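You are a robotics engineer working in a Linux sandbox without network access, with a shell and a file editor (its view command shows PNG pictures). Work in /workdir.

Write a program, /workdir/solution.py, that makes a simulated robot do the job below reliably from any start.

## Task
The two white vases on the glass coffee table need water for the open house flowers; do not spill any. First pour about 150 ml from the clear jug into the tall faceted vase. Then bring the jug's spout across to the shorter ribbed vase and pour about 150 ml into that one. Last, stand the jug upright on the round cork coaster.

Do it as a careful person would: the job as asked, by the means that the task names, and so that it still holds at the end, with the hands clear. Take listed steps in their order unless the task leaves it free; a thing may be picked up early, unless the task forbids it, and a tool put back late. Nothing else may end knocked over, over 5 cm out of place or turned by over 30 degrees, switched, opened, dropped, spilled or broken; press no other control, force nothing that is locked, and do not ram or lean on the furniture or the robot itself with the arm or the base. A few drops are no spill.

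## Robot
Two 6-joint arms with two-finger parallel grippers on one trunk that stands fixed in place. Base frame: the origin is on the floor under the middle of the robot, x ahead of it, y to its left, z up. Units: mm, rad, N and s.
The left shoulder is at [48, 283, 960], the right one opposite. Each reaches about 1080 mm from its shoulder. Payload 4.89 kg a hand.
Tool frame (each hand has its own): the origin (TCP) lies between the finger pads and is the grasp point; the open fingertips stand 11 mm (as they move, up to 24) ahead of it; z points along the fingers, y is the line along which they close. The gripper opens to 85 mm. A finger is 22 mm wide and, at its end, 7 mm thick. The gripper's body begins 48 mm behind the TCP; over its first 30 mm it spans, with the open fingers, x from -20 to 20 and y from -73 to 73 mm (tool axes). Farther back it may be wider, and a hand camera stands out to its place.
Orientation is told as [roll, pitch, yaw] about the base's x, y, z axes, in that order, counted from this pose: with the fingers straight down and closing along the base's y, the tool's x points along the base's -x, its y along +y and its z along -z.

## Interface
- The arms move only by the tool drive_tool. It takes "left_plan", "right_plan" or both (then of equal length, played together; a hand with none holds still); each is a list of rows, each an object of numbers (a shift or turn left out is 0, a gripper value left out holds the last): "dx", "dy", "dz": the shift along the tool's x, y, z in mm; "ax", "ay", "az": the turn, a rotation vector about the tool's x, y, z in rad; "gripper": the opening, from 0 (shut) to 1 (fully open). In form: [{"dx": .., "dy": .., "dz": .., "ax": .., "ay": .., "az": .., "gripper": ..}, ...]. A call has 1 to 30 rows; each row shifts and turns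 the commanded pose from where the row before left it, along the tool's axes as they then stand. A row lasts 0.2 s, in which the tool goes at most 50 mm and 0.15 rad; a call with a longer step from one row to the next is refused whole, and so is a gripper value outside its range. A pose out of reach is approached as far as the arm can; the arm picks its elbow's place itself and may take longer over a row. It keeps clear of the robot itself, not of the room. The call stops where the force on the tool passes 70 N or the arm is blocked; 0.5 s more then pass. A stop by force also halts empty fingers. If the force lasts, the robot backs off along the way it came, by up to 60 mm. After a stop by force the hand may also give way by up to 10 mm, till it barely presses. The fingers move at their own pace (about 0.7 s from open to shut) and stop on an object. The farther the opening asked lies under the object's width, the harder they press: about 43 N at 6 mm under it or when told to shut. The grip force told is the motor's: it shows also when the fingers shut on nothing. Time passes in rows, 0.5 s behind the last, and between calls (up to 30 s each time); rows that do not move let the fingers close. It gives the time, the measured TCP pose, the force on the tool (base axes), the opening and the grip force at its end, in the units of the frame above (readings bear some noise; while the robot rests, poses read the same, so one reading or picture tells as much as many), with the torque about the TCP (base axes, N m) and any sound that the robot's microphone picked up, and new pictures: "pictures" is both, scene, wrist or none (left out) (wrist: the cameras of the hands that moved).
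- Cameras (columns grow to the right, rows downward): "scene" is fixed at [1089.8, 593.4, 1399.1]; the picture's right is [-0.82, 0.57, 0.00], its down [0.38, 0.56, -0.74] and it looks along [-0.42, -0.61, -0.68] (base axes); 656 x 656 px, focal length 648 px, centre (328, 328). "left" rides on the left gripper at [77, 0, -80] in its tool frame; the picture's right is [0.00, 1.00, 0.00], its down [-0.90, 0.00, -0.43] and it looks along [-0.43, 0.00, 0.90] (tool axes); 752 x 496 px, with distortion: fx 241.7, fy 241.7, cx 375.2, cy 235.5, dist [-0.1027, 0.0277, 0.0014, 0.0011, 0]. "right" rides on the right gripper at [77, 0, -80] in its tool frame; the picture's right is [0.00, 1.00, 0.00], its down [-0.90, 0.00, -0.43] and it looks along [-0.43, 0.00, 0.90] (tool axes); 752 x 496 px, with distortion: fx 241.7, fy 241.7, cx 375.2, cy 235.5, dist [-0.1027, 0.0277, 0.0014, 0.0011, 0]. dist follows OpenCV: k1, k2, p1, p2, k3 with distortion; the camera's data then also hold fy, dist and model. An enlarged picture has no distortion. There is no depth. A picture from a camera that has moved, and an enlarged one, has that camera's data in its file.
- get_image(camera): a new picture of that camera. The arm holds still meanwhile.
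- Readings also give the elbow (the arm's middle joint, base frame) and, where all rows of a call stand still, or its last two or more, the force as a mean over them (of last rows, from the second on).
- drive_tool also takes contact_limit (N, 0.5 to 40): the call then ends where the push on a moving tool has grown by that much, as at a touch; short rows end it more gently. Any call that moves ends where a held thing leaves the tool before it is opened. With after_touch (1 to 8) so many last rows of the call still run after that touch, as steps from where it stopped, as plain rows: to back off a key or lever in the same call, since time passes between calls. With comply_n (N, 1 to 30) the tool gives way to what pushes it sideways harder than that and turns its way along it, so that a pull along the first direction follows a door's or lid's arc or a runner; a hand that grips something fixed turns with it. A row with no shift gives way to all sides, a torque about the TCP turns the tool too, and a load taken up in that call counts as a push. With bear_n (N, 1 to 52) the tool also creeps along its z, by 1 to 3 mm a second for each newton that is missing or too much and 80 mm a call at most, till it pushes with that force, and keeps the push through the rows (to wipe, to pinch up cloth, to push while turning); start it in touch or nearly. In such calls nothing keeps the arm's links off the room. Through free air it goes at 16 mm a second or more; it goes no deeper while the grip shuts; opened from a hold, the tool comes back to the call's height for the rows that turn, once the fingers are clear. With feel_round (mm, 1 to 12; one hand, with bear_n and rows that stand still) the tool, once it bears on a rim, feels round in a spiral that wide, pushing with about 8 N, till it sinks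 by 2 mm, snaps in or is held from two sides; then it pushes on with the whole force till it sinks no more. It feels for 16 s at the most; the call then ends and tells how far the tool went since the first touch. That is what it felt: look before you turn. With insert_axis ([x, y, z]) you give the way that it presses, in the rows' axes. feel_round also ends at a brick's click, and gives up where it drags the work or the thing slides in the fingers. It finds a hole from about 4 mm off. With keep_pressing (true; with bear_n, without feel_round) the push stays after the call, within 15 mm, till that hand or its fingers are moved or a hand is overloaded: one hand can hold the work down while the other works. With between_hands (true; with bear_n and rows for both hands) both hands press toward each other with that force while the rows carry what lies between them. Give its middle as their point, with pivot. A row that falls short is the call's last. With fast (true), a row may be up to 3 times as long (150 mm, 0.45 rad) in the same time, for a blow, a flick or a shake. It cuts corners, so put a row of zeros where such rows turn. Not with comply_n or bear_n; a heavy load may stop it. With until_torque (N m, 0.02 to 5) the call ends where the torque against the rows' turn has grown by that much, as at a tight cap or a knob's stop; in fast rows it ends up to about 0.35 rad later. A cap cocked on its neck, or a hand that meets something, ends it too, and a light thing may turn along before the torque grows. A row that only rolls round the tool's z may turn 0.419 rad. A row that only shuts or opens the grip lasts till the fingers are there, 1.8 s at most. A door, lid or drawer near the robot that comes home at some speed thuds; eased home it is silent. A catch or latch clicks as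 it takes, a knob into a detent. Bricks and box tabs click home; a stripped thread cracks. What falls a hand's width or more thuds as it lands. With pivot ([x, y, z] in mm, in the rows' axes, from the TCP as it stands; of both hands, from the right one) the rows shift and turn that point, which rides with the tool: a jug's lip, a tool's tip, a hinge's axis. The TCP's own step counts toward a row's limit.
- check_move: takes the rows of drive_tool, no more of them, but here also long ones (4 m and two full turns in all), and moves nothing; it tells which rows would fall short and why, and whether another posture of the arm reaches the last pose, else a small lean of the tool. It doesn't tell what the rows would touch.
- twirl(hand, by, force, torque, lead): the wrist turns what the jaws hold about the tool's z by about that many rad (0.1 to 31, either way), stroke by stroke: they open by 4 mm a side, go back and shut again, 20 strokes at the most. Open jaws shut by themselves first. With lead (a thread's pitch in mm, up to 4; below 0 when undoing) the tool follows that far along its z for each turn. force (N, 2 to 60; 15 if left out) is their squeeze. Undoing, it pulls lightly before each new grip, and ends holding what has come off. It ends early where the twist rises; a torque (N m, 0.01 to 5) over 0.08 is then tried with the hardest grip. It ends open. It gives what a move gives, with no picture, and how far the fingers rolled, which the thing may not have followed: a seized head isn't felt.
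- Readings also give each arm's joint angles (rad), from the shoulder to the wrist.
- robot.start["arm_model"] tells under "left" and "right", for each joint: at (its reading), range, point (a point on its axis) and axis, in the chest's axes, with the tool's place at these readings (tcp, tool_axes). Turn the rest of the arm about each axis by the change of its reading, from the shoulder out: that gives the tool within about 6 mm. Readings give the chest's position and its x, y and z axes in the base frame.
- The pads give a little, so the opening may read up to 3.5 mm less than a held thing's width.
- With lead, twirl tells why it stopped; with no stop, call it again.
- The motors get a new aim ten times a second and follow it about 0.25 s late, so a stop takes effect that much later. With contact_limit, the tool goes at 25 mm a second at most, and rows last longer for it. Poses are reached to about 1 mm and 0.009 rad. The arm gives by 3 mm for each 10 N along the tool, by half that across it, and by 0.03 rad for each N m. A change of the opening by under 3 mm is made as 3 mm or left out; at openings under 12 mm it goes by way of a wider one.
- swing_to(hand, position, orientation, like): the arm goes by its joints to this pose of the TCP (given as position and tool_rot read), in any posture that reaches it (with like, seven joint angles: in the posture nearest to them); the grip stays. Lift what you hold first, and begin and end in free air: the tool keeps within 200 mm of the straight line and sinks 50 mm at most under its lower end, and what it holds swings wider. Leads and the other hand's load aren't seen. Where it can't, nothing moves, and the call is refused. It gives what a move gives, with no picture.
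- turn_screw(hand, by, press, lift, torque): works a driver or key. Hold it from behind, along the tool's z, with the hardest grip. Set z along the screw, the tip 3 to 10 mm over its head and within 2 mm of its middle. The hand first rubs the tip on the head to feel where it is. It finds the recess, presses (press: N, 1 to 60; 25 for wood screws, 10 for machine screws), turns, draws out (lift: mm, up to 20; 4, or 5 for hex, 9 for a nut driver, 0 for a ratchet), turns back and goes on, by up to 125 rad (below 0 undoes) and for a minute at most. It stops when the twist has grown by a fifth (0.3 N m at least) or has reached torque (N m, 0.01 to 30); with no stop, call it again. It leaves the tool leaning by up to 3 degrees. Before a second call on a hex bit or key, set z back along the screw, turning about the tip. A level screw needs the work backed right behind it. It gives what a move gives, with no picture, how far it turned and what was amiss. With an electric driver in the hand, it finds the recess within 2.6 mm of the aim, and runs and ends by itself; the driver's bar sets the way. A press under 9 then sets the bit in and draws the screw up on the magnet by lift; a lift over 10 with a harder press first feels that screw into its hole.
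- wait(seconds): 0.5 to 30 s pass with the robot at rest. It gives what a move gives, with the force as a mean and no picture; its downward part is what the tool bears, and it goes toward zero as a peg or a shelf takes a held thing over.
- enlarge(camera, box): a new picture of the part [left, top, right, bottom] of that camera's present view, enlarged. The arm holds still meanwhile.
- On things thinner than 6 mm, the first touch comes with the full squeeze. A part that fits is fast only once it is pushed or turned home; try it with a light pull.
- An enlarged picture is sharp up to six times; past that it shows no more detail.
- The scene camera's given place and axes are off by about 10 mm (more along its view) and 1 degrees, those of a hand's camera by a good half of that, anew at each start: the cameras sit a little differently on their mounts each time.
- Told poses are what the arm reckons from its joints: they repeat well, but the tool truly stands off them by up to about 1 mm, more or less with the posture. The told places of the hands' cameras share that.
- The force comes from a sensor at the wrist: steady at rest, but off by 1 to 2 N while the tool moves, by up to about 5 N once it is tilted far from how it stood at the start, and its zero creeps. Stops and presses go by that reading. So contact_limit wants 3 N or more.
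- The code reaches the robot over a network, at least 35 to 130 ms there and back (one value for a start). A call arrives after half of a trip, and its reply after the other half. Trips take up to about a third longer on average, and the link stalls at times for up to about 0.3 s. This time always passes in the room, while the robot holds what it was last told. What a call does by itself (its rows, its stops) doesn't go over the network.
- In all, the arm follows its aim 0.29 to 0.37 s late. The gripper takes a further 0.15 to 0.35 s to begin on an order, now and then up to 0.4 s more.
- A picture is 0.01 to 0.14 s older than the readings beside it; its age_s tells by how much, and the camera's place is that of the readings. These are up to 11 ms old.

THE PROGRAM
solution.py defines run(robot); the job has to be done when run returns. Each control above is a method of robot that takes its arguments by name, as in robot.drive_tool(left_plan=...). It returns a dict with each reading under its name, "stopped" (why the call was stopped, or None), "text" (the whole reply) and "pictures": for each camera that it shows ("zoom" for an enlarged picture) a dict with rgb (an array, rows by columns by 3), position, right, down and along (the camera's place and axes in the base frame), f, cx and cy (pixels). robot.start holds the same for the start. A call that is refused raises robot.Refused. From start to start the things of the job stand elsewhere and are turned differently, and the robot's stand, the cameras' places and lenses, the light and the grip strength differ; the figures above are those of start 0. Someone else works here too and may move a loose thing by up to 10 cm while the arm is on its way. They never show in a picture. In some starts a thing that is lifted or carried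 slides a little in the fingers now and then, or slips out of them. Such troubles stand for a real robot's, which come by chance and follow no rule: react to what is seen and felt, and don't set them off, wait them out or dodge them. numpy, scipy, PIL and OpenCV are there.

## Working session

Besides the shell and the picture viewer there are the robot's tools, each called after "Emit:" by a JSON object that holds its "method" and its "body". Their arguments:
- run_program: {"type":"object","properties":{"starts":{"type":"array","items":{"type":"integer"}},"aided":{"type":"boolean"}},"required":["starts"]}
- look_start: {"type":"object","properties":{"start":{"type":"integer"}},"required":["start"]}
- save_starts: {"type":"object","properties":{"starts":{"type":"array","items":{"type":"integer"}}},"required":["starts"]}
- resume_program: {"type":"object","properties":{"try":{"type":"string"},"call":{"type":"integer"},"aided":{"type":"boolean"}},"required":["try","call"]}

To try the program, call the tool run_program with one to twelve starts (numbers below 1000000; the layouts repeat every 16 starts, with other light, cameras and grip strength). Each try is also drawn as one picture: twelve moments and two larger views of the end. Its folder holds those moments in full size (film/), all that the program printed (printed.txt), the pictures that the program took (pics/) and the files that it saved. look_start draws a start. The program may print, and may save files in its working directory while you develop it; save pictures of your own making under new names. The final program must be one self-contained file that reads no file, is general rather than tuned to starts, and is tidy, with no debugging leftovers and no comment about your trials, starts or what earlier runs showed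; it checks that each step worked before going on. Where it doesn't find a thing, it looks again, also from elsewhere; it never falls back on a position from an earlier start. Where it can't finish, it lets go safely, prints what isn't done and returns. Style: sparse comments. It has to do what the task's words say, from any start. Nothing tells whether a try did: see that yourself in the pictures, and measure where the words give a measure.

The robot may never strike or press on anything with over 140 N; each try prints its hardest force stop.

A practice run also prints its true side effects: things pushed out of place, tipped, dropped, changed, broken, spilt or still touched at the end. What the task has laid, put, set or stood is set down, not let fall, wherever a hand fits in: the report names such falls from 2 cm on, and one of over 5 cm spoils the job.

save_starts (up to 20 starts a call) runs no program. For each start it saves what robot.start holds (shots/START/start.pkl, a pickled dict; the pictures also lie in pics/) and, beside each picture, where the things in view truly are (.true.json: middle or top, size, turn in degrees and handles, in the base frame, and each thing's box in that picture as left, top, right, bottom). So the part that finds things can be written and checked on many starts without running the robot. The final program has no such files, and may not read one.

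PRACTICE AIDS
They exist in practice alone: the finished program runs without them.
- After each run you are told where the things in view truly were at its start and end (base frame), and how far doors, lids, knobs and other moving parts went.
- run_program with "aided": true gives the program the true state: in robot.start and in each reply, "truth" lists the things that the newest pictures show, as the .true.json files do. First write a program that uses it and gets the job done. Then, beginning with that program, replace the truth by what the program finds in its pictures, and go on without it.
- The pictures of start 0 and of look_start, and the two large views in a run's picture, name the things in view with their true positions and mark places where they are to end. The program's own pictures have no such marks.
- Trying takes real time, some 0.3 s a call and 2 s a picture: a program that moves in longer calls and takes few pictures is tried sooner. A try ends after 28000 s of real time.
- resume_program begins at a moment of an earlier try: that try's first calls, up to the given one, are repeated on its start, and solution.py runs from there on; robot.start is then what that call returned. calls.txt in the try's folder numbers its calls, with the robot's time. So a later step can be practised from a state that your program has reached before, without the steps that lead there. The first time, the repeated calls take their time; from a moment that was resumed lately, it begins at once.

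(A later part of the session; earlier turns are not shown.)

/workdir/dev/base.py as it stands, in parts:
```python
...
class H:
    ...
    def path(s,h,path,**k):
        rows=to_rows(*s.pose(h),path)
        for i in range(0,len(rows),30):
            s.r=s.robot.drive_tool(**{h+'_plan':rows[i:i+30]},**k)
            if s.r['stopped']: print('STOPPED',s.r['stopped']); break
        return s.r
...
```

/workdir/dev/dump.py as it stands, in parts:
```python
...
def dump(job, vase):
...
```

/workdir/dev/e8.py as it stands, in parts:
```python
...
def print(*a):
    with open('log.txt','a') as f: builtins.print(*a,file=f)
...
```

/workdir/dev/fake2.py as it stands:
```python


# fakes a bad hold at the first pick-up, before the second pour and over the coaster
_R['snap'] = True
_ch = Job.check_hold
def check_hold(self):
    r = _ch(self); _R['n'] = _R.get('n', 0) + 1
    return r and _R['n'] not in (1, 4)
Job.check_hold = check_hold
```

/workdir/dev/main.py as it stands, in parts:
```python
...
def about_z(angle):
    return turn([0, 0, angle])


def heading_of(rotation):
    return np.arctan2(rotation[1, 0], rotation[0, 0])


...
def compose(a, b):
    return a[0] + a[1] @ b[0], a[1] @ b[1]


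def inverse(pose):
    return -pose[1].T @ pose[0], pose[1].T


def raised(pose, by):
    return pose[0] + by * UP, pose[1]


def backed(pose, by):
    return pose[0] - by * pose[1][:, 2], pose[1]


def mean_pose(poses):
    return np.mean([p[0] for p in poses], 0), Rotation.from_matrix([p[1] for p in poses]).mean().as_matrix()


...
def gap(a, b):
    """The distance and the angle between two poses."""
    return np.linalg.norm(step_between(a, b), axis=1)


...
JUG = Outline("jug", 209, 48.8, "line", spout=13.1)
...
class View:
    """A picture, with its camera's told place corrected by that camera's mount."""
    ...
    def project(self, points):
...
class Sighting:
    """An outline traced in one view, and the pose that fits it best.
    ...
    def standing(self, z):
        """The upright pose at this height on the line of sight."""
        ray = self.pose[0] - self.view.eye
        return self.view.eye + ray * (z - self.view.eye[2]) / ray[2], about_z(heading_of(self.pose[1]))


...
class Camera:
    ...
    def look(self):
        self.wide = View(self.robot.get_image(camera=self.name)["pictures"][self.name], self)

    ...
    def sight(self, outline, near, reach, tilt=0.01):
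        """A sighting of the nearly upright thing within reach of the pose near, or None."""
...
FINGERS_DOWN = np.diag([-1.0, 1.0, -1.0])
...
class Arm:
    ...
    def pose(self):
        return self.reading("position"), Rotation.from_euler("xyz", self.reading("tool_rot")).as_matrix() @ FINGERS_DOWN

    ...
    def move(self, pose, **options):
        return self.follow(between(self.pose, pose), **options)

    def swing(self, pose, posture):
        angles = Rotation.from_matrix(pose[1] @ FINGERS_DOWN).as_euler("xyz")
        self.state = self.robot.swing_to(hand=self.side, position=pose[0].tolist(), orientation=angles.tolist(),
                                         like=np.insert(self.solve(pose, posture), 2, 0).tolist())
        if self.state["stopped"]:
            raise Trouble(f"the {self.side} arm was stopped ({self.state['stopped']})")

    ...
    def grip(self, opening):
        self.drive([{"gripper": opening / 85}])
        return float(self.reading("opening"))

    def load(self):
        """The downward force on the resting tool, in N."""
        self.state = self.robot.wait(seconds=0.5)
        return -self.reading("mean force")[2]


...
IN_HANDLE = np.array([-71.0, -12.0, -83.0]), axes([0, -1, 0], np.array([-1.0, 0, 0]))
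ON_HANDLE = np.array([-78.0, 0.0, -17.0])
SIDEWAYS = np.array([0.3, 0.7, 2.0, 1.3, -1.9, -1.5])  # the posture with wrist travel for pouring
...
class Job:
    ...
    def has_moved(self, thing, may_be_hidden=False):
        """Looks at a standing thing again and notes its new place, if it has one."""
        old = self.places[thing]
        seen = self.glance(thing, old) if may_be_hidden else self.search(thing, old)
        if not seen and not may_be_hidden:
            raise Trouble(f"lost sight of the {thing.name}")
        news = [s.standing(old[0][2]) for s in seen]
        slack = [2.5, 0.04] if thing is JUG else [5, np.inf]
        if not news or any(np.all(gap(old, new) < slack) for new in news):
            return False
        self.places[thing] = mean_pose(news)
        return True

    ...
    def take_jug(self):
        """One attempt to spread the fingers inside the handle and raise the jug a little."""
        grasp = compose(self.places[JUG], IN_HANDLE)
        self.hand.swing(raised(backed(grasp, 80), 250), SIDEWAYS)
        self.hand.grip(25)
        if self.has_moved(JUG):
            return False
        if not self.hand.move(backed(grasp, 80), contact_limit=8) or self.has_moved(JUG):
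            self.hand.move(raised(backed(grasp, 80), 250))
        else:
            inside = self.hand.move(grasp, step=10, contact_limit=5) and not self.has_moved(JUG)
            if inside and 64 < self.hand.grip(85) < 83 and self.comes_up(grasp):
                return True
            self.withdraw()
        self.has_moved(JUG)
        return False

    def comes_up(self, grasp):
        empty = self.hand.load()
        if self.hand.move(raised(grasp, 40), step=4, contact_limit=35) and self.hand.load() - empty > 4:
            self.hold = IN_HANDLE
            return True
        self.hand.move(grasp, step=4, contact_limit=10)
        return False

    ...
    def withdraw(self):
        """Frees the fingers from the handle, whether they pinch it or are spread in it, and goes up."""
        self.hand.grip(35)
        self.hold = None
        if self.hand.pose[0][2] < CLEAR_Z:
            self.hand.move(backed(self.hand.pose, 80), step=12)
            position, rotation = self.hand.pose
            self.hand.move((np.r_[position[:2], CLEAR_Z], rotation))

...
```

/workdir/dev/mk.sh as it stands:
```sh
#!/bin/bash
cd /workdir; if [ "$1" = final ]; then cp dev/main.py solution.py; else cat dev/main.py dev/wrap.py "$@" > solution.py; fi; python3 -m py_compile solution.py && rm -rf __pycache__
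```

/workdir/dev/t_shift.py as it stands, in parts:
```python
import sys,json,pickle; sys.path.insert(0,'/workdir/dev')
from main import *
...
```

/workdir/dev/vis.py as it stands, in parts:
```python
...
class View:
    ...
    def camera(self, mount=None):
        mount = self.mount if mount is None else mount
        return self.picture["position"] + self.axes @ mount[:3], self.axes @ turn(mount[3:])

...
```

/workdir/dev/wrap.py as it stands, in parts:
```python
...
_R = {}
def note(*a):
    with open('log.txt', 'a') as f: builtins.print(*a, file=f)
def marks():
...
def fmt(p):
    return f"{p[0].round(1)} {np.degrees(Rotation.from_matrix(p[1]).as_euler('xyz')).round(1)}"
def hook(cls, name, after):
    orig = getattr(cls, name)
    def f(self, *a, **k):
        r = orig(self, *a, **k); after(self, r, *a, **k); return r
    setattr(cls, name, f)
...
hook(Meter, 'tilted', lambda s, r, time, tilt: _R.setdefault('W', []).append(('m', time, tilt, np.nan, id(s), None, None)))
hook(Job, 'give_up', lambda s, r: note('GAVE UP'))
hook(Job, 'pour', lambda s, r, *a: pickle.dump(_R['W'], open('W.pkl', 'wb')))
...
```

```bash
cd /workdir; grep -v "^ w" runs/021_start83/log.txt | sed 's/the force on the tool changed.*tool got//' | cut -c1-190 | tail -120
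```

```text
   sight right jug 20 0.83 [-1.01  7.49 -5.09] [0.03 0.02] [-0.  -0.3 98.2]
   sight scene jug 20 0.79 [-3.76  4.89  0.03] [-3.78  4.93] [-0.  -0.5 99.9]
   sight right jug 20 0.83 [-1.02  7.25 -4.95] [-0.02 -0.01] [-0.  -0.3 98.2]
   sight scene jug 20 0.78 [-4.13  5.85 -0.57] [-3.76  4.99] [ 0.1 -0.5 99.8]
   sight right jug 20 0.88 [-0.56  6.16 -4.56] [ 0.36 -0.52] [-0.1 -0.2 99.3]
   sight scene jug 20 0.75 [-3.7   5.66 -0.73] [-3.22  4.56] [  0.1  -0.4 101.2]
grip 141.0 85 72.0 [-3.  -1.  13.4]
   sight right jug 25 NONE
   sight scene jug 25 NONE
   sight right jug 60 NONE
   sight scene jug 60 NONE
   sight right jug 25 0.67 [ -5.26  19.19 -13.7 ] [-2.16 -2.31] [-0.5 -1.3 95.4]
   sight scene jug 25 NONE
   sight right jug 25 0.86 [-0.93  5.46 -2.48] [-1.17  2.22] [-1.   2.7 93.9]
   sight scene jug 25 0.78 [-11.52  23.03 -15.51] [-0.89 -1.47] [-0.   1.7 98.9]
hold 147.1 [ 0.9  1.1 -0.1] [ 0.1  0.2 -1.8] open 72.4
heading 40.0
   sight right tall f 20 NONE
   sight scene tall f 20 0.99 [-0.67  6.56 -5.56] [ 0.04 -0.  ] [ 0.2 -0.2  9.2]
   sight right ribbed 20 NONE
   sight scene ribbed 20 0.71 [-1.35  1.69 -2.07] [-0.6  -0.13] [-2.1 -0.8 -8.6]
   sight right jug 25 0.94 [ 1.1   6.63 -5.06] [-2.4   1.81] [ 0.7  0.6 40.2]
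   sight scene jug 25 0.82 [ 0.42 -0.11 -2.72] [ 2.01 -3.93] [ 0.6  0.5 39.2]
hold 169.0 [ 0.8  3.9 -0.5] [ 0.5  0.6 -1.1] open 72.4
   sight right tall f 20 NONE
   sight scene tall f 20 0.99 [-0.64  6.3  -5.34] [0.05 0.  ] [ 0.2 -0.1  9.2]
   sight right tall f 20 0.64 [-12.37  -5.36  15.3 ] [-1.06  8.06] [-0.5 -2.8  9.2]
   sight scene tall f 20 0.99 [-0.63  6.27 -5.3 ] [0.05 0.  ] [ 0.2 -0.2  9.2]
snap
snap
heading 40.0
   sight right ribbed 20 NONE
   sight scene ribbed 20 0.81 [ 2.71 -6.7   7.27] [ 0.09 -0.32] [-3.6 -1.  -8.6]
   sight right tall f 20 0.72 [-15.04 -11.06  18.59] [-1.31  5.14] [0.2 2.9 9.3]
   sight scene tall f 20 0.99 [-0.65  6.41 -5.44] [ 0.05 -0.01] [ 0.2 -0.2  9.2]
   sight right jug 25 0.94 [ 4.26  3.54 -4.94] [3.26 0.77] [-0.1  0.2 39.5]
   sight scene jug 25 0.87 [ 9.64 -9.73  5.11] [ 5.52 -4.92] [-0.7  1.6 39.4]
hold 277.1 [ 3.1  2.1 -3.1] [ 0.1  1.4 -1.6] open 72.4
stopped stopped in row 10 (left hand):  [638.7 356.  586.5] [-89.8   1.6 -80.1] [-1.9 -1.7  5.2]
grip 307.3 35 35.5 [-0.6 -3.   4.7]
   sight right jug 20 0.98 [ 4.29  9.81 -3.75] [3.9 5.2] [-0.2 -0.7 96.7]
   sight scene jug 20 0.79 [3.51 2.19 0.13] [3.42 2.39] [  0.1  -0.2 101.4]
MOVED jug [616.6 429.6 668.5] [ 0.   0.  96.7]
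grip 316.2 25 25.6 [-1.2 -2.8  5.6]
   sight right jug 20 0.98 [ 0.41  3.73 -2.97] [0.1  0.09] [-0.2 -0.6 96.5]
   sight scene jug 20 0.78 [-0.24 -3.4   0.4 ] [-0.49 -2.81] [  0.   -0.2 101.5]
   sight right jug 20 0.96 [ 0.39  3.44 -2.89] [ 0.08 -0.11] [-0.3 -0.6 96.4]
   sight scene jug 20 0.75 [-1.35 -0.45 -1.39] [-0.46 -2.53] [ 0.2 -0.4 99.8]
stopped stopped in row 14 (left hand):  [629.8 359.2 585. ] [-90.3  -0.1 -83.2] [-1.6 -2.9  5.3]
grip 332.7 35 35.5 [-1.4 -2.8  5.5]
   sight right jug 20 0.97 [ 1.62  4.84 -3.05] [1.29 1.09] [-0.3 -0.6 97.5]
   sight scene jug 20 0.79 [ 0.66 -1.37 -0.2 ] [ 0.79 -1.67] [  0.1  -0.2 102.9]
grip 341.4 25 25.6 [-1.3 -2.8  5.5]
   sight right jug 20 0.98 [ 1.61  4.71 -2.87] [1.3  1.17] [-0.2 -0.6 97.7]
   sight scene jug 20 0.78 [  6.9  -17.31   9.46] [ 0.9  -3.19] [-0.8  1.5 95.8]
   sight right jug 20 0.96 [ 1.58  4.38 -2.73] [1.29 1.02] [-0.3 -0.5 97.6]
   sight scene jug 20 0.77 [  7.02 -17.71   9.63] [ 0.91 -3.35] [-0.8  1.6 96.2]
stopped stopped in row 14 (left hand):  [632.9 359.  584.9] [-90.2  -0.1 -83.7] [-1.4 -2.7  5.1]
grip 358.5 35 35.5 [-1.5 -2.7  5.1]
   sight right jug 20 0.98 [ 2.26  5.11 -2.66] [1.97 1.83] [-0.3 -0.5 98.2]
   sight scene jug 20 0.78 [ 1.01  0.01 -0.69] [ 1.44 -1.02] [  0.2  -0.2 102.9]
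MOVED jug [618.6 431.4 668.5] [ 0.   0.  98.2]
grip 367.3 25 25.6 [-1.5 -2.7  5.4]
   sight right jug 20 0.98 [ 0.4   2.81 -2.14] [0.17 0.18] [-0.3 -0.5 98.3]
   sight scene jug 20 0.74 [ 0.2  -4.86  1.24] [-0.58 -3.01] [ -0.   -0.1 103.2]
   sight right jug 20 0.96 [ 0.36  2.53 -2.06] [ 0.14 -0.  ] [-0.4 -0.5 98.2]
   sight scene jug 20 0.73 [-1.03 -1.75 -0.75] [-0.55 -2.87] [  0.2  -0.2 102.5]
stopped stopped in row 9 (left hand):  [605.3 357.8 585.9] [-90.1  -0.1 -81.7] [-0.2 -3.   5.3]
grip 382.6 35 35.5 [-0.3 -3.8  6. ]
   sight right jug 20 0.98 [ 1.5   3.66 -2.33] [1.24 0.79] [-0.3 -0.6 99.6]
   sight scene jug 20 0.79 [  6.75 -17.97   9.53] [ 0.73 -3.73] [-0.8  1.5 98.2]
grip 391.5 25 25.6 [-1.5 -2.8  4.7]
   sight right jug 20 0.98 [ 1.47  3.71 -2.31] [1.22 0.86] [-0.3 -0.6 99.7]
   sight scene jug 20 0.78 [  6.48 -17.38   9.12] [ 0.71 -3.75] [-0.8  1.5 98.1]
   sight right jug 20 0.97 [ 1.43  3.5  -2.15] [1.2  0.85] [-0.4 -0.5 99.4]
   sight scene jug 20 0.78 [  7.19 -18.88  10.08] [ 0.83 -3.82] [-1.   1.7 98.5]
stopped stopped in row 10 (left hand):  [614.8 359.  585.7] [-89.8   0.1 -81.7] [ 0.5 -3.4  5.2]
grip 407.2 35 35.5 [-0.1 -3.9  5.2]
   sight right jug 20 0.98 [ 2.45  4.51 -2.55] [2.16 1.36] [ -0.3  -0.6 100.7]
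   sight scene jug 20 0.77 [  8.15 -18.43  10.25] [ 1.69 -3.1 ] [-0.8  1.5 99.8]
MOVED jug [620.7 432.8 668.5] [  0.    0.  100.7]
grip 415.8 25 25.6 [-1.4 -2.6  5.3]
   sight right jug 20 0.98 [ 0.38  3.3  -2.8 ] [ 0.06 -0.15] [ -0.4  -0.6 100.8]
   sight scene jug 20 0.75 [-0.29 -4.06  0.64] [-0.7 -3.1] [ -0.   -0.2 104.5]
   sight right jug 20 0.98 [ 0.31  2.84 -2.41] [ 0.04 -0.12] [ -0.4  -0.5 100.8]
   sight scene jug 20 0.77 [  5.48 -18.69   9.46] [-0.48 -4.53] [-0.7  1.5 99.6]
stopped stopped in row 10 (left hand):  [619.1 360.  585.9] [-90.   -0.2 -79.1] [ 2.6 -3.6  4. ]
grip 431.7 35 35.1 [ 2.7 -5.   7.8]
   sight right jug 20 0.97 [-0.75  4.21 -2.32] [-1.    1.34] [ -0.3  -0.5 100.1]
   sight scene jug 20 0.78 [-1.15 -2.68  0.69] [-1.59 -1.64] [  0.1  -0.1 105.6]
grip 440.4 25 25.6 [-1.4 -2.2  5. ]
   sight right jug 20 0.96 [-0.75  3.96 -2.  ] [-0.97  1.48] [-0.4 -0.5 99.9]
   sight scene jug 20 0.77 [  5.35 -19.43  10.84] [-1.5  -3.19] [-0.8  1.7 98.7]
   sight right jug 20 0.97 [-0.71  4.13 -2.26] [-0.96  1.34] [ -0.4  -0.5 100. ]
   sight scene jug 20 0.76 [  4.66 -17.53   9.6 ] [-1.4  -3.15] [-0.9  1.6 98.9]
stopped stopped in row 14 (left hand):  [644.3 364.  585.3] [-90.1  -0.2 -79.2] [-0.5 -3.9  4.9]
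grip 457.4 35 35.1 [-1.  -3.7  5.7]
   sight right jug 20 0.96 [-0.26  4.94 -2.37] [-0.53  2.01] [ -0.4  -0.6 100.6]
   sight scene jug 20 0.76 [-1.25 -0.84 -0.01] [-1.24 -0.86] [  0.1  -0.3 103.8]
grip 466.2 25 25.6 [-0.6 -2.3  5.3]
   sight right jug 20 0.96 [-0.28  4.55 -1.98] [-0.5  2.1] [ -0.4  -0.5 100.4]
   sight scene jug 20 0.78 [  5.31 -17.55  10.05] [-1.03 -2.48] [-0.8  1.6 99.2]
   sight right jug 20 0.95 [-0.3   4.44 -2.03] [-0.53  1.93] [ -0.4  -0.5 100.4]
   sight scene jug 20 0.78 [  4.93 -16.64   9.49] [-1.06 -2.41] [-0.8  1.5 99.4]
stopped stopped in row 14 (left hand):  [641.4 364.8 586.1] [-89.9  -0.3 -79.2] [-1.  -2.4  5.3]
grip 483.0 35 35.5 [-0.8 -3.5  5.7]
   sight right jug 20 0.97 [ 0.19  5.55 -2.33] [-0.07  2.66] [ -0.3  -0.6 100.9]
   sight scene jug 20 0.79 [-0.77 -0.2  -0.02] [-0.76 -0.23] [  0.1  -0.2 104.5]
MOVED jug [620.7 435.5 668.5] [  0.    0.  100.9]
grip 491.7 25 25.6 [-0.8 -2.9  5.4]
   sight right jug 20 0.97 [ 0.23  2.86 -2.21] [-0.02  0.13] [ -0.3  -0.6 100.9]
   sight scene jug 20 0.76 [-3.04  3.52 -3.92] [-0.57 -2.38] [  -0.7   -0.2 -128.6]
   sight right jug 20 0.95 [ 0.24  2.5  -2.01] [0.01 0.01] [ -0.4  -0.5 100.7]
   sight scene jug 20 0.77 [  5.8  -19.33   9.88] [-0.42 -4.51] [-1.   1.6 99.7]
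stopped stopped in row 10 (left hand):  [620.  361.9 585. ] [-89.8  -0.3 -79.2] [-1.  -2.8  5. ]
grip 507.6 35 35.5 [-0.3 -3.3  5.2]
   sight right jug 20 0.96 [-1.28  3.17 -2.27] [-1.53  0.35] [-0.3 -0.5 99.3]
   sight scene jug 20 0.78 [-2.06 -2.76  0.16] [-2.16 -2.53] [  0.1  -0.1 104.8]
grip 515.0 35 35.5 [-0.3 -3.2  4.9]
GAVE UP
```

View /workdir/runs/021_start83/film.png

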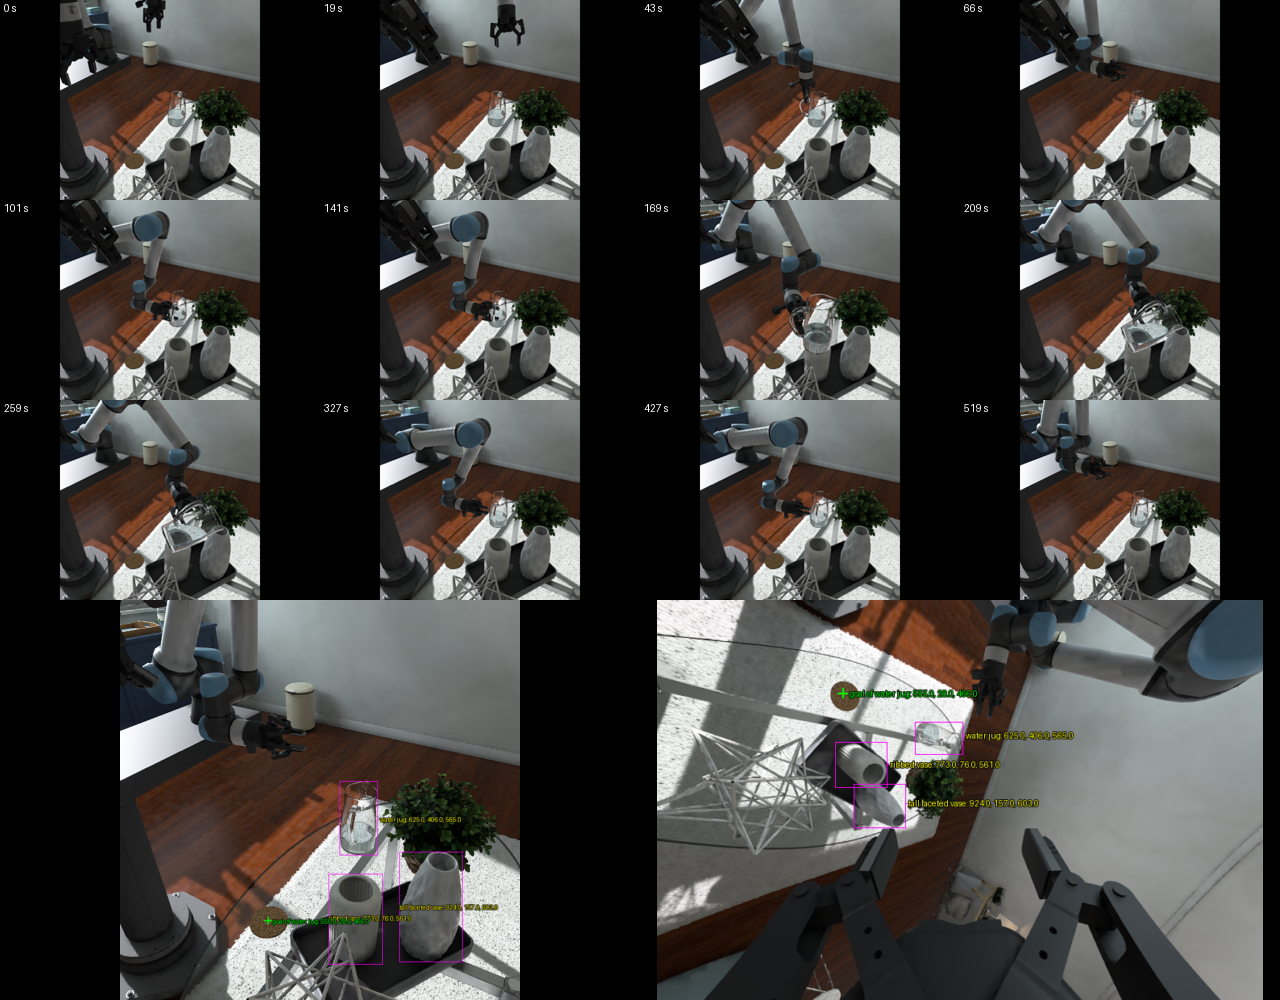

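```bash
cd /workdir; grep -v "^ w" runs/021_start83/log.txt | sed 's/the force on the tool changed.*tool got//' | cut -c1-230 | head -75; grep -h "^place jug" runs/01[2-9]*/log.txt runs/021*/log.txt | cut -c1-150
```

```text
   sight left jug 28.0 0.98 [-1.29  1.07 -4.29] [-0.52 -0.39] [  0.6  -0.1 -78.2]
   sight right jug 28.0 0.89 [  2.28  11.58 -10.34] [3.79 0.58] [  0.5   0.8 -77.9]
   sight scene jug 84.0 0.77 [-6.89  1.68  3.18] [-9.    6.46] [ -0.3   1.  -79.9]
   sight left tall f 28.0 1.0 [ 3.76 -4.03 -2.88] [ 2.15 -3.3 ] [ 0.1 -0.4 -0. ]
   sight right tall f 28.0 0.73 [-0.18 -2.04  7.27] [3.65 2.68] [5.  2.7 0.2]
   sight scene tall f 84.0 0.74 [  1.42 -24.62  20.68] [-1.37 -0.14] [-2.2  0.4 -0.2]
   sight left tall f 28.0 NONE
   sight right tall f 28.0 NONE
   sight scene tall f 84.0 NONE
   sight left tall f 28.0 NONE
   sight right tall f 28.0 NONE
   sight scene tall f 84.0 0.69 [105.51  -0.72  22.76] [102.43  26.23] [-2.   1.6 -0.2]
   sight left ribbed 28.0 0.89 [-0.93 -4.14 -2.92] [-1.39 -3.06] [0.6 0.1 0.1]
   sight right ribbed 28.0 0.92 [ 3.95  5.46 -8.62] [2.52 2.05] [2.1 2.1 0. ]
   sight scene ribbed 84.0 0.78 [ -0.35 -11.63   8.85] [-3.58 -3.87] [-1.7 -0.5  0.1]
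   sight left coaste 28.0 1.0 [-2.71 -3.98 -8.44] [-1.04 -1.15] [-1.2  0.3 -0. ]
   sight right coaste 28.0 1.0 [ -0.5    8.09 -24.48] [3.71 2.58] [0.9 0.6 0. ]
   sight scene coaste 84.0 0.82 [-6.88 -3.3  -2.12] [-5.72 -4.58] [ 2.2  0.8 -4.2]
   sight left jug 28.0 0.72 [-5.61 -2.1  -5.85] [-4.87 -2.4 ] [ -0.3  -0.1 -78.1]
   sight right jug 28.0 0.8 [-5.91 24.52 -7.94] [-4.2  12.74] [  0.4   1.6 -78. ]
   sight left tall f 28.0 1.0 [ 3.01 -5.65 -2.71] [ 0.91 -3.69] [-0.3 -0.4  0. ]
   sight right tall f 28.0 0.78 [-4.08 -2.34 13.21] [ 1.88 12.59] [2.3 2.9 0. ]
   sight scene tall f 84.0 0.99 [ 3.39  4.48 -2.33] [3.7  1.72] [ 0.1 -0.1  0. ]
   sight left ribbed 28.0 0.98 [-5.85 -2.54  0.93] [-5.6  -3.26] [2.3 0.8 0.1]
   sight right ribbed 28.0 0.68 [-2.45 12.87 -1.32] [-2.59 11.81] [2.3 3.  0. ]
   sight left coaste 28.0 1.0 [-8.72 -7.73 -5.97] [-7.71 -4.1 ] [-2.1  0.2 -0.1]
   sight right coaste 28.0 1.0 [ -7.21  17.45 -15.28] [-3.82  9.51] [ 2.3 -0.  -0. ]
calib 0.56 {'jug': 'lr', 'ribb': 'lrl', 'coas': 'lrslr', 'tall': 'ls'} [ 1.41  0.64  0.08  0.49  0.12 -0.29] [ 0.05 -1.95 -7.82  0.35 -0.11  0.09] [-1.67 -0.8   7.24 -0.08  0.13  0.03]
place jug [606.9 424.9 668.5] [  0.    0.  -78.4] ERR [ 0.84 -0.1  -0.54] -0.4
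place ribbed vase [773.   78.8 656.9] [ 0.   0.  -8.8] ERR [ 0.01  2.77 -0.05] 
place coaster [557.4  30.5 465.1] [0.  0.  8.5] ERR [ 2.36  2.53 -0.88] 
place tall faceted vase [921.5 159.6 741. ] [0.  0.  9.2] ERR [-2.54  2.59 -0.01] 
grip 22.0 55 55.3 [-0.1 -0.8  0.3]
   sight right jug 20 0.82 [-1.06  9.53 -7.08] [ 0.45 -0.86] [  0.2   1.  -78.6]
   sight scene jug 20 0.74 [-10.59  18.86 -10.34] [-3.77  3.39] [ -0.1   1.6 -80. ]
grip 31.6 0 22.0 [-0.3 -0.4 -0.1]
grip 51.4 35 35.5 [ 0.  -0.7 -0.1]
   sight right jug 20 0.83 [ 2.7   5.04 -4.89] [ 3.72 -2.12] [-0.  -0.3 94.5]
   sight scene jug 20 0.78 [0.02 2.72 0.08] [-0.03  2.83] [ 0.  -0.5 96.2]
MOVED jug [608.8 425.3 668.5] [ 0.   0.  95.4]
grip 62.4 25 25.6 [-0.8 -3.   5.8]
   sight right jug 20 0.85 [ 0.83  4.73 -4.95] [ 1.86 -2.52] [-0.  -0.3 94.5]
   sight scene jug 20 0.78 [-1.87  2.54 -0.03] [-1.85  2.49] [ 0.1 -0.4 96.5]
MOVED jug [608.8 425.3 668.5] [ 0.   0.  95.5]
grip 64.3 25 25.6 [-0.7 -2.9  5.7]
   sight right jug 20 0.87 [ 0.87  4.48 -4.76] [ 1.86 -2.49] [-0.1 -0.3 94.6]
   sight scene jug 20 0.74 [-1.36  1.16  0.85] [-1.91  2.43] [-0.  -0.4 96.5]
MOVED jug [610.6 422.8 668.5] [ 0.   0.  94.6]
grip 66.3 25 25.6 [-0.9 -2.6  6.2]
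   sight right jug 20 0.84 [-0.97  7.1  -4.83] [0.03 0.03] [ 0.  -0.3 94.6]
   sight scene jug 20 0.76 [-2.88  2.84  1.4 ] [-3.8   4.94] [-0.1 -0.3 96.5]
   sight right jug 20 0.85 [-1.06  7.08 -4.82] [-0.07  0.03] [-0.1 -0.3 94.5]
   sight scene jug 20 0.77 [-3.1   3.36  1.04] [-3.79  4.92] [-0.  -0.3 96.6]
   sight right jug 20 0.88 [-0.44  4.58 -3.61] [ 0.31 -0.7 ] [-0.1 -0.2 95.9]
   sight scene jug 20 0.72 [-2.33  1.83  1.62] [-3.39  4.25] [-0.1 -0.4 97.6]
grip 87.9 85 72.0 [-3.1 -1.2  8.9]
   sight right jug 25 NONE
   sight scene jug 25 0.78 [  6.49 -19.09   9.99] [-0.37 -3.34] [-0.8  4.9 93.2]
hold 94.0 [ 3.2  2.4 -3.7] [-0.8  2.8 -1.4] open 72.4
stopped stopped in row 8 (left hand):  [631.2 354.7 586.2] [-90.4   3.2 -84. ] [-1.8 -2.   5.8]
grip 106.5 35 35.1 [-0.8 -2.3  5.7]
   sight right jug 20 0.84 [ 1.23  8.49 -4.63] [2.17 1.7 ] [-0.  -0.2 98.1]
   sight scene jug 20 0.78 [-2.63  8.8  -1.44] [-1.7   6.64] [ 0.1 -0.5 99.9]
MOVED jug [610.9 427.  668.5] [ 0.  0. 99.]
grip 115.4 25 25.3 [-1.4 -2.1  6.2]
   sight right jug 20 0.85 [ 0.95  4.09 -4.54] [ 1.87 -2.57] [-0.1 -0.2 98.2]
   sight scene jug 20 0.8 [-2.29  3.37 -0.63] [-1.88  2.43] [ 0.1 -0.5 99.9]
MOVED jug [610.9 426.9 668.5] [ 0.  0. 99.]
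grip 117.4 25 25.3 [-1.5 -1.9  6.2]
   sight right jug 20 0.85 [ 0.88  4.63 -4.85] [ 1.87 -2.49] [-0.1 -0.3 98.2]
   sight scene jug 20 0.74 [-1.77  2.04  0.25] [-1.93  2.41] [-0.  -0.4 99.9]
MOVED jug [612.7 424.4 668.5] [ 0.   0.  98.2]
grip 119.4 25 25.3 [-1.5 -2.   6. ]
   sight right jug 20 0.83 [-1.01  7.49 -5.09] [0.03 0.02] [-0.  -0.3 98.2]
   sight scene jug 20 0.79 [-3.76  4.89  0.03] [-3.78  4.93] [-0.  -0.5 99.9]
place jug [699.1 303.8 669.6] [  0.    0.  -83.3] ERR [0.07 1.11 0.58] -0.3
place jug [756.7 231.3 669.8] [ 0.   0.  89.6] ERR [0.72 0.78 0.78] -0.4
place jug [780.4 348.7 670. ] [ 0.  0. 90.] ERR [0.41 0.15 0.98] -0.0
place jug [608.2 425.3 668.8] [  0.    0.  -78.5] ERR [ 2.07  0.28 -0.17] -0.5
place jug [680.5 229.3 669.4] [   0.     0.  -173.7] ERR [-1.14 -1.15  0.38] 0.3
place jug [655.  231.6 670.2] [ 0.   0.  88.4] ERR [1.04 1.07 1.16] -1.6
place jug [600.1 180.9 670. ] [ 0.   0.  89.8] ERR [1.08 0.37 1.02] -0.2
place jug [714.7 228.6 669.7] [ 0.   0.  90.1] ERR [-0.27 -1.95  0.7 ] 0.1
place jug [730.8 316.4 671.2] [ 0.  0. 90.] ERR [ 0.83 -0.08  2.23] 0.0
place jug [608.2 425.4 668.8] [  0.    0.  -78.5] ERR [ 2.08  0.34 -0.18] -0.5
place jug [755.7 323.1 670.2] [  0.    0.  163.1] ERR [1.15 0.93 1.24] 0.1
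place jug [581.7 229.6 670.1] [ 0.   0.  89.8] ERR [ 0.71 -0.87  1.08] -0.2
place jug [731.4 351.6 669. ] [ 0.   0.  89.6] ERR [ 1.41 -0.89 -0.04] -0.4
place jug [728.2 230.9 669.6] [ 0.   0.  89.5] ERR [1.2  0.41 0.63] -0.5
place jug [758.5 413.4 667.6] [ 0.   0.  74.1] ERR [-0.27 -1.13 -1.38] 0.1
place jug [732.8 180.9 670.1] [ 0.   0.  89.8] ERR [-1.15  0.38  1.13] -0.2
place jug [639.1 280.3 670.4] [ 0.   0.  89.7] ERR [ 0.12 -0.25  1.38] -0.3
place jug [700.5 301.4 670.1] [  0.    0.  -83.2] ERR [ 1.54 -1.31  1.12] -0.2
place jug [755.3 228.9 670.1] [ 0.   0.  90.2] ERR [-0.72 -1.61  1.05] 0.2
place jug [780.3 348.  670. ] [ 0.   0.  89.7] ERR [ 0.33 -0.47  0.95] -0.3
place jug [608.8 424.5 669.2] [  0.    0.  -78.6] ERR [ 2.71 -0.53  0.21] -0.6
place jug [681.  229.1 669.6] [   0.     0.  -173.7] ERR [-0.63 -1.32  0.58] 0.3
place jug [653.9 228.7 669.8] [ 0.   0.  89.9] ERR [-0.13 -1.75  0.8 ] -0.1
place jug [600.1 180.  669.7] [ 0.   0.  89.7] ERR [ 1.15 -0.54  0.67] -0.3
place jug [755.1 320.9 670.2] [  0.    0.  162.8] ERR [ 0.55 -1.29  1.18] -0.2
place jug [715.7 232.6 669.9] [ 0.   0.  89.5] ERR [0.66 2.09 0.89] -0.5
place jug [729.2 314.3 669.2] [ 0.   0.  89.8] ERR [-0.81 -2.15  0.23] -0.2
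place jug [582.3 230.4 669.4] [ 0.   0.  89.8] ERR [ 1.29 -0.07  0.43] -0.2
place jug [731.3 351.7 668.8] [ 0.   0.  89.6] ERR [ 1.33 -0.81 -0.22] -0.4
place jug [606.9 424.4 668.2] [  0.    0.  -78.8] ERR [ 0.77 -0.65 -0.83] -0.8
place jug [684.9 231.4 669.5] [   0.     0.  -174.1] ERR [3.25 1.01 0.45] -0.1
place jug [655.  230.2 669.7] [ 0.   0.  89.7] ERR [ 1.03 -0.25  0.7 ] -0.3
place jug [599.4 179.5 670. ] [ 0.   0.  90.3] ERR [ 0.4  -0.98  1.02] 0.3
place jug [754.2 322.2 670. ] [  0.    0.  163.1] ERR [-0.38  0.01  0.99] 0.1
place jug [581.1 228.1 669.7] [ 0.   0.  90.2] ERR [ 0.15 -2.42  0.75] 0.2
place jug [730.6 351.  670. ] [ 0.   0.  90.2] ERR [ 0.58 -1.46  1.02] 0.2
place jug [606.9 424.9 668.5] [  0.    0.  -78.4] ERR [ 0.84 -0.1  -0.54] -0.4
```

```bash
cd /workdir; ls runs/021_start83/pics | head -50; cat runs/021_start83/calls.txt | sed -n 1,75p | paste - - - ; ls dev
```

```text
000_left.json
000_left.png
000_right.json
000_right.png
000_scene.json
000_scene.png
002_right.json
002_right.png
005_left.json
005_left.png
006_zoom.json
006_zoom.png
007_zoom.json
007_zoom.png
008_zoom.json
008_zoom.png
009_zoom.json
009_zoom.png
010_zoom.json
010_zoom.png
011_zoom.json
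011_zoom.png
012_zoom.json
012_zoom.png
013_zoom.json
013_zoom.png
014_zoom.json
014_zoom.png
015_zoom.json
015_zoom.png
016_zoom.json
016_zoom.png
017_zoom.json
017_zoom.png
018_zoom.json
018_zoom.png
019_zoom.json
019_zoom.png
020_zoom.json
020_zoom.png
021_zoom.json
021_zoom.png
022_zoom.json
022_zoom.png
023_zoom.json
023_zoom.png
026_right.json
026_right.png
028_left.json
028_left.png
1 3.3 s drive_tool	2 3.4 s get_image	3 7.0 s drive_tool
4 7.1 s get_image	5 7.3 s enlarge	6 7.4 s enlarge
7 7.5 s enlarge	8 7.8 s enlarge	9 7.8 s enlarge
10 7.9 s enlarge	11 8.0 s enlarge	12 8.2 s enlarge
13 8.3 s enlarge	14 8.4 s enlarge	15 8.5 s enlarge
16 8.7 s enlarge	17 8.9 s enlarge	18 9.0 s enlarge
19 9.0 s enlarge	20 9.2 s enlarge	21 9.3 s enlarge
22 9.4 s enlarge	23 13.3 s drive_tool	24 13.4 s get_image
25 18.1 s drive_tool	26 18.1 s get_image	27 18.2 s enlarge
28 18.3 s enlarge	29 18.6 s enlarge	30 18.7 s enlarge
31 18.8 s enlarge	32 18.8 s enlarge	33 18.9 s enlarge
34 19.0 s enlarge	35 19.1 s enlarge	36 19.2 s get_image
37 19.3 s get_image	38 20.7 s swing_to	39 22.0 s drive_tool
40 22.0 s enlarge	41 22.2 s enlarge	42 30.1 s drive_tool
43 31.6 s drive_tool	44 37.1 s drive_tool	45 43.4 s drive_tool
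46 48.9 s drive_tool	47 51.4 s drive_tool	48 54.5 s drive_tool
49 56.3 s drive_tool	50 56.4 s enlarge	51 56.5 s enlarge
52 61.1 s swing_to	53 62.4 s drive_tool	54 62.4 s enlarge
55 62.5 s enlarge	56 63.5 s swing_to	57 64.3 s drive_tool
58 64.4 s enlarge	59 64.5 s enlarge	60 65.5 s swing_to
61 66.3 s drive_tool	62 66.4 s enlarge	63 66.5 s enlarge
64 77.4 s drive_tool	65 77.4 s enlarge	66 77.5 s enlarge
67 82.0 s drive_tool	68 82.0 s enlarge	69 82.1 s enlarge
70 87.9 s drive_tool	71 88.9 s wait	72 93.0 s drive_tool
73 94.0 s wait	74 94.1 s enlarge	75 94.4 s enlarge
arm.py
base.py
dump.py
e1.py
e10.py
e2.py
e3.py
e4.py
e5.py
e6.py
e7.py
e8.py
e9.py
fake.py
fake2.py
main.py
main_v1.py
mk.sh
mkset.py
mont.py
rect.py
set.pkl
shape.py
showD.py
t_ba.py
t_flow.py
t_fp.py
t_jug.py
t_jump.py
t_loc.py
t_meter.py
t_reach.py
t_search.py
t_shift.py
t_sim.py
t_top.py
t_tq.py
t_why.py
virt.py
vis.py
wrap.py
```

```bash
cd /workdir; cat > dev/e11.py <<'E'


def run(robot):
    _R['robot'] = robot
    print(list(robot.start.keys())[:60])
    out = []
    def shot(tag):
        r = robot.get_image(camera='left'); out.append((tag, r['pictures']['left'], r.get('truth')))
        r = robot.enlarge(camera='left', box=[150, 60, 650, 496]); out.append((tag + 'z', r['pictures']['zoom'], r.get('truth')))
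    shot('backed')
    robot.drive_tool(left_plan=[{'dz': -15}] * 4); shot('far')
    robot.drive_tool(left_plan=[{'dz': 15}] * 4)
    y = np.sign((Rotation.from_euler('xyz', robot.start['left_tool_rot']).as_matrix() @ FINGERS_DOWN)[2, 1])
    robot.drive_tool(left_plan=[{'dy': 25 * y}] * 10); shot('high')
    r = robot.enlarge(camera='left', box=[0, 0, 752, 496]); out.append(('highall', r['pictures']['zoom'], r.get('truth')))
    r = robot.get_image(camera='scene'); out.append(('scene', r['pictures']['scene'], r.get('truth')))
    pickle.dump(out, open('E.pkl', 'wb'))
E
dev/mk.sh dev/e11.py
```

```text
(no output)
```

Emit:
{"method": "resume_program", "body": {"try": "runs/021_start83", "call": 64, "aided": true}}

```text
start 83: the program ran to its end; ended at 83 s after 11 calls; force stops 0; side effects: none; picture: runs/022_start83/film.png
truly, at the start (base frame, mm): water jug middle [601.0, 449.0, 565.0], turned 102.0 degrees; tall faceted vase middle [924.0, 157.0, 603.0], turned 6.0 degrees; ribbed vase middle [773.0, 76.0, 561.0], turned -90.0 degrees; coaster top [555.0, 28.0, 466.0], turned 17.0 degrees
truly, at the end (base frame, mm): water jug middle [611.0, 401.0, 565.0], turned -87.0 degrees; tall faceted vase middle [924.0, 157.0, 603.0], turned 6.0 degrees; ribbed vase middle [773.0, 76.0, 561.0], turned -90.0 degrees; coaster top [555.0, 28.0, 466.0], turned 17.0 degrees; boxwood sprigs middle [859.0, 446.0, 648.0], turned to 0.2 degrees (shut -10.0, open 10.0)
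truly, parts that move: boxwood sprigs turns from -10 (shut) to 10 (open) degrees: 0 at the start, 0 to 0.2 on the way, 0.2 at the end
['stopped', 'text', 'time_s', 'left_position', 'left_tool_rot', 'left_force', 'left_wrist_torque', 'left_opening', 'left_gripper_force', 'left_joint angles', 'left_elbow', 'right_position', 'right_tool_rot', 'right_force', 'right_wrist_torque', 'right_opening', 'right_gripper_force', 'right_joint angles', 'right_elbow', "left joints allow a turn about the tool's z of", 'chest position', 'chest axes', 'truth', 'pictures', 'arm_model']
```

```bash
cd /workdir; cat > dev/t_handle.py <<'E'
import sys; sys.path.insert(0,'/workdir/dev')
from t_shift import *
E=pickle.load(open('/workdir/runs/022_start83/E.pkl','rb'))
class C: mount=np.array([1.41,.64,.08,.49/57,.12/57,-.29/57])
J=[t for t in E[-1][2] if t['name']=='water jug'][0]; print(J)
RJ=about_z(np.radians(J['yaw']+180)); O=np.array(J['centre'])+RJ@[24.5,0,104]
ims=[]
for tag,pic,_ in E:
    if tag not in('backedz','farz'): continue
    v=View(pic,C); S=4
    g=np.mgrid[10:-170:-1/S,-125:5:1/S]; P=O+np.stack([g[1],0*g[0],g[0]],-1)@RJ.T
    px=v.project(P).astype(np.float32)-.5; im=cv2.remap(pic['rgb'],px[...,0],px[...,1],cv2.INTER_LINEAR).copy()
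    f=lambda x,z:(int((x+125)*S),int((10-z)*S))
    for x in range(-120,1,10): cv2.line(im,f(x,10),f(x,6),(255,0,0),1); cv2.putText(im,str(-x),f(x-3,2),0,.35,(255,0,0))
    cv2.rectangle(im,f(-82,-83+19.5),f(-60,-83-19.5),(0,255,0),1)
    cv2.rectangle(im,f(-82,-83+43),f(-60,-83-43),(255,255,0),1)
    ims.append(im)
cv2.imwrite('/tmp/h.png',np.hstack(ims)[...,::-1])
cv2.imwrite('/tmp/h2.png',np.vstack([p['rgb'] for t,p,_ in E if t in('backed','high')])[...,::-1])
for tag,pic,_ in E:
    if tag in('high','highall'):
        v=View(pic,C); s=Sighting(v,JUG,(O,RJ),[5,5,8,.01,.01,.05]); print(tag,s.quality,s.pose[0]-O,s.standing(669)[0]-O,np.degrees(heading_of(RJ.T@s.pose[1])))
E
python3 dev/t_handle.py
```

```text
{'name': 'water jug', 'centre': [611.0, 401.0, 565.0], 'size': [175.0, 119.0, 210.0], 'yaw': -87.0, 'tilt': 0, 'foot_top_z': [460.0, 670.0], 'handles': [[616.0, 320.0, 594.0]]}
high 0.8583333333333333 [2.04 1.33 0.5 ] [2.46 1.82 0.  ] 0.7075458346322273
highall 0.8333333333333334 [2.2  1.49 0.11] [2.3  1.59 0.  ] 0.8276160762492515
```

View /tmp/h.png

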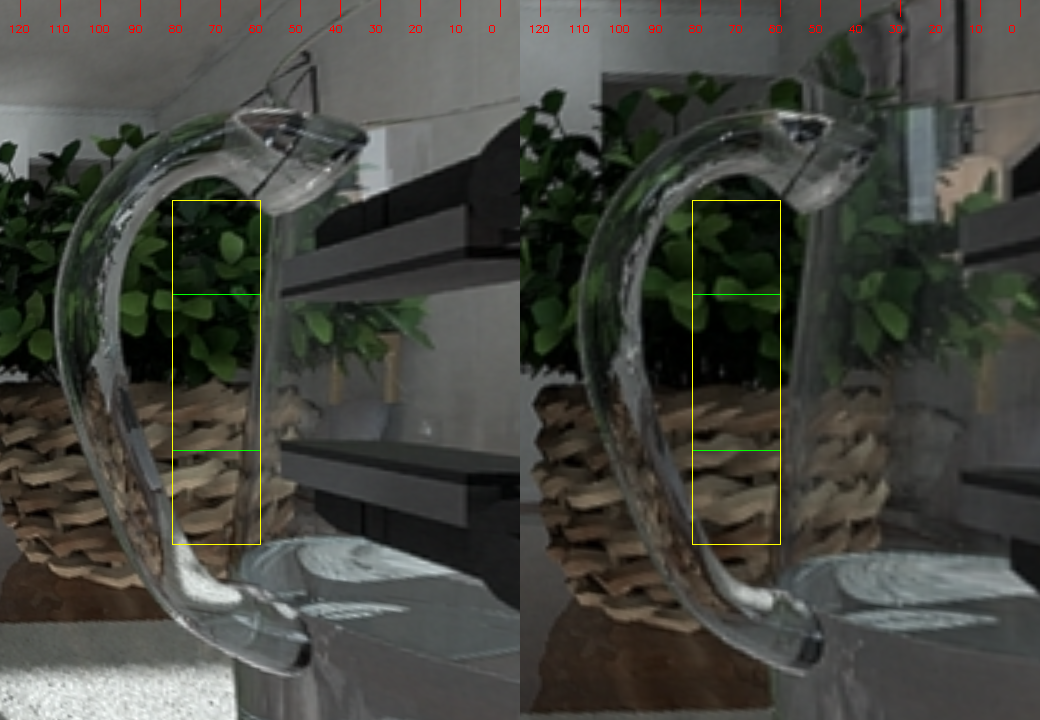

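View /tmp/h2.png

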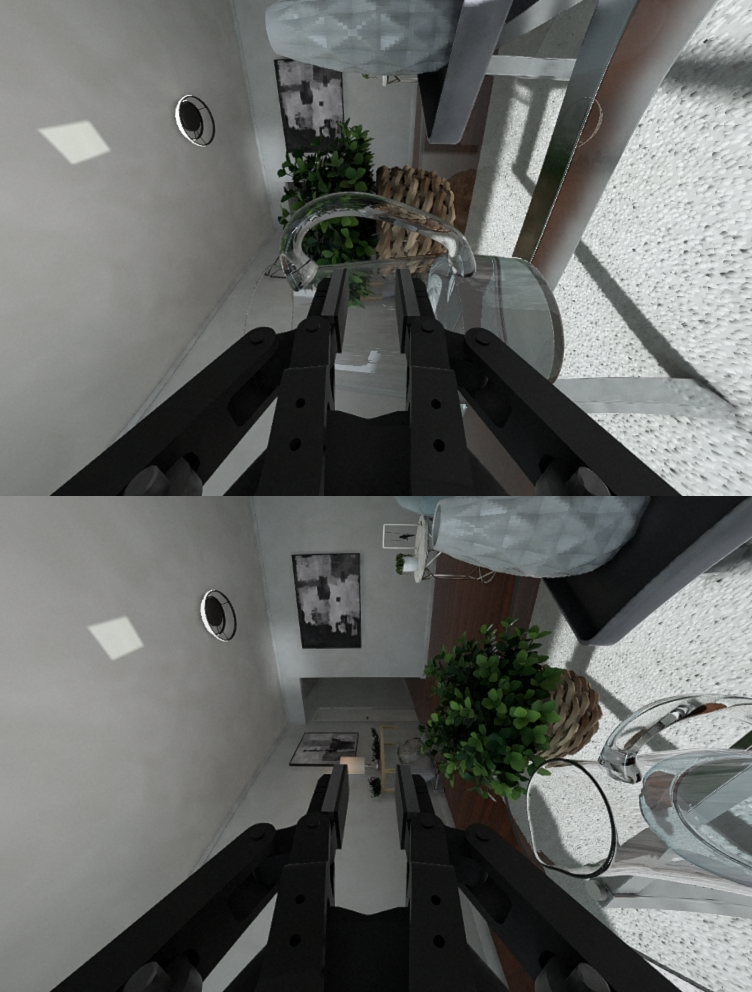

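```bash
cd /workdir; python3 - <<'E'
s=open('dev/main.py').read()
def rep(a,b):
    global s
    assert s.count(a)==1,(a,s.count(a)); s=s.replace(a,b)
rep('''ON_HANDLE = np.array''','''THROUGH_HANDLE = np.array([-74.0, -12.0, -72.0]), IN_HANDLE[1]  # where the loop is widest
ON_HANDLE = np.array''')
rep('''        slack = [2.5, 0.04] if thing is JUG else [5, np.inf]
        if not news or any(np.all(gap(old, new) < slack) for new in news):
            return False
''','''        slack = [5, 0.07 if thing.spout else np.inf]
        if not news or any(np.all(gap(old, new) < slack) for new in news + [mean_pose(news)]):
            return False
''')
rep('''    def check_hold(self):''','''    def look_closely(self):
        """Corrects the standing jug's place by the camera of the hand that is to take it."""
        self.hand.camera.look()
        old = self.places[JUG]
        seen = self.hand.camera.sight(JUG, old, 20)
        if seen and seen.quality > 0.72 and gap(old, seen.pose)[1] < 0.2:
            self.places[JUG] = mean_pose([old, seen.standing(old[0][2])])

    def check_hold(self):''')
a=s.index("        grasp = compose(self.places[JUG], IN_HANDLE)\n        self.hand.swing"); b=s.index("    def comes_up")
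s=s[:a]+'''        above = raised(backed(compose(self.places[JUG], IN_HANDLE), 80), 250)
        self.hand.swing(above, SIDEWAYS)
        self.hand.grip(14)
        if self.has_moved(JUG):
            return False
        self.look_closely()
        entry, grasp = compose(self.places[JUG], THROUGH_HANDLE), compose(self.places[JUG], IN_HANDLE)
        if not self.hand.move(backed(entry, 80), contact_limit=8) or self.has_moved(JUG):
            self.hand.move(above)
        else:
            if self.hand.move(entry, step=10, contact_limit=5) and not self.has_moved(JUG):
                self.hand.move(grasp, step=4)
                if 64 < self.hand.grip(85) < 83 and self.comes_up(grasp):
                    return True
            self.withdraw()
        self.has_moved(JUG)
        return False

'''+s[b:]
rep('''        self.hand.grip(35)
        self.hold = None
''','''        pinching = self.hand.pose[1][2, 2] < -0.7
        self.hand.grip(35 if pinching else 14)
        if self.hold is not None:
            clear, self.hold = compose(self.jug, THROUGH_HANDLE), None
            self.hand.move((clear[0], self.hand.pose[1]), step=4, contact_limit=8)
''')
open('dev/main.py','w').write(s)
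w=open('dev/wrap.py').read()
if 'look_closely' not in w:
    w=w.replace("hook(Job, 'give_up'","""_lc = Job.look_closely
def look_closely(self):
    old = self.places[JUG]; _lc(self); M = marks() if 'truth' in _R['robot'].start else {}
    note('CLOSE', self.places[JUG][0] - old[0], *(('ERR jug frame', fmt(compose(inverse(M[JUG]), old)), '->', fmt(compose(inverse(M[JUG]), self.places[JUG]))) if JUG in M else ()))
Job.look_closely = look_closely
hook(Job, 'give_up'""")
    open('dev/wrap.py','w').write(w)
E
dev/mk.sh dev/fake2.py
```

```text
(no output)
```

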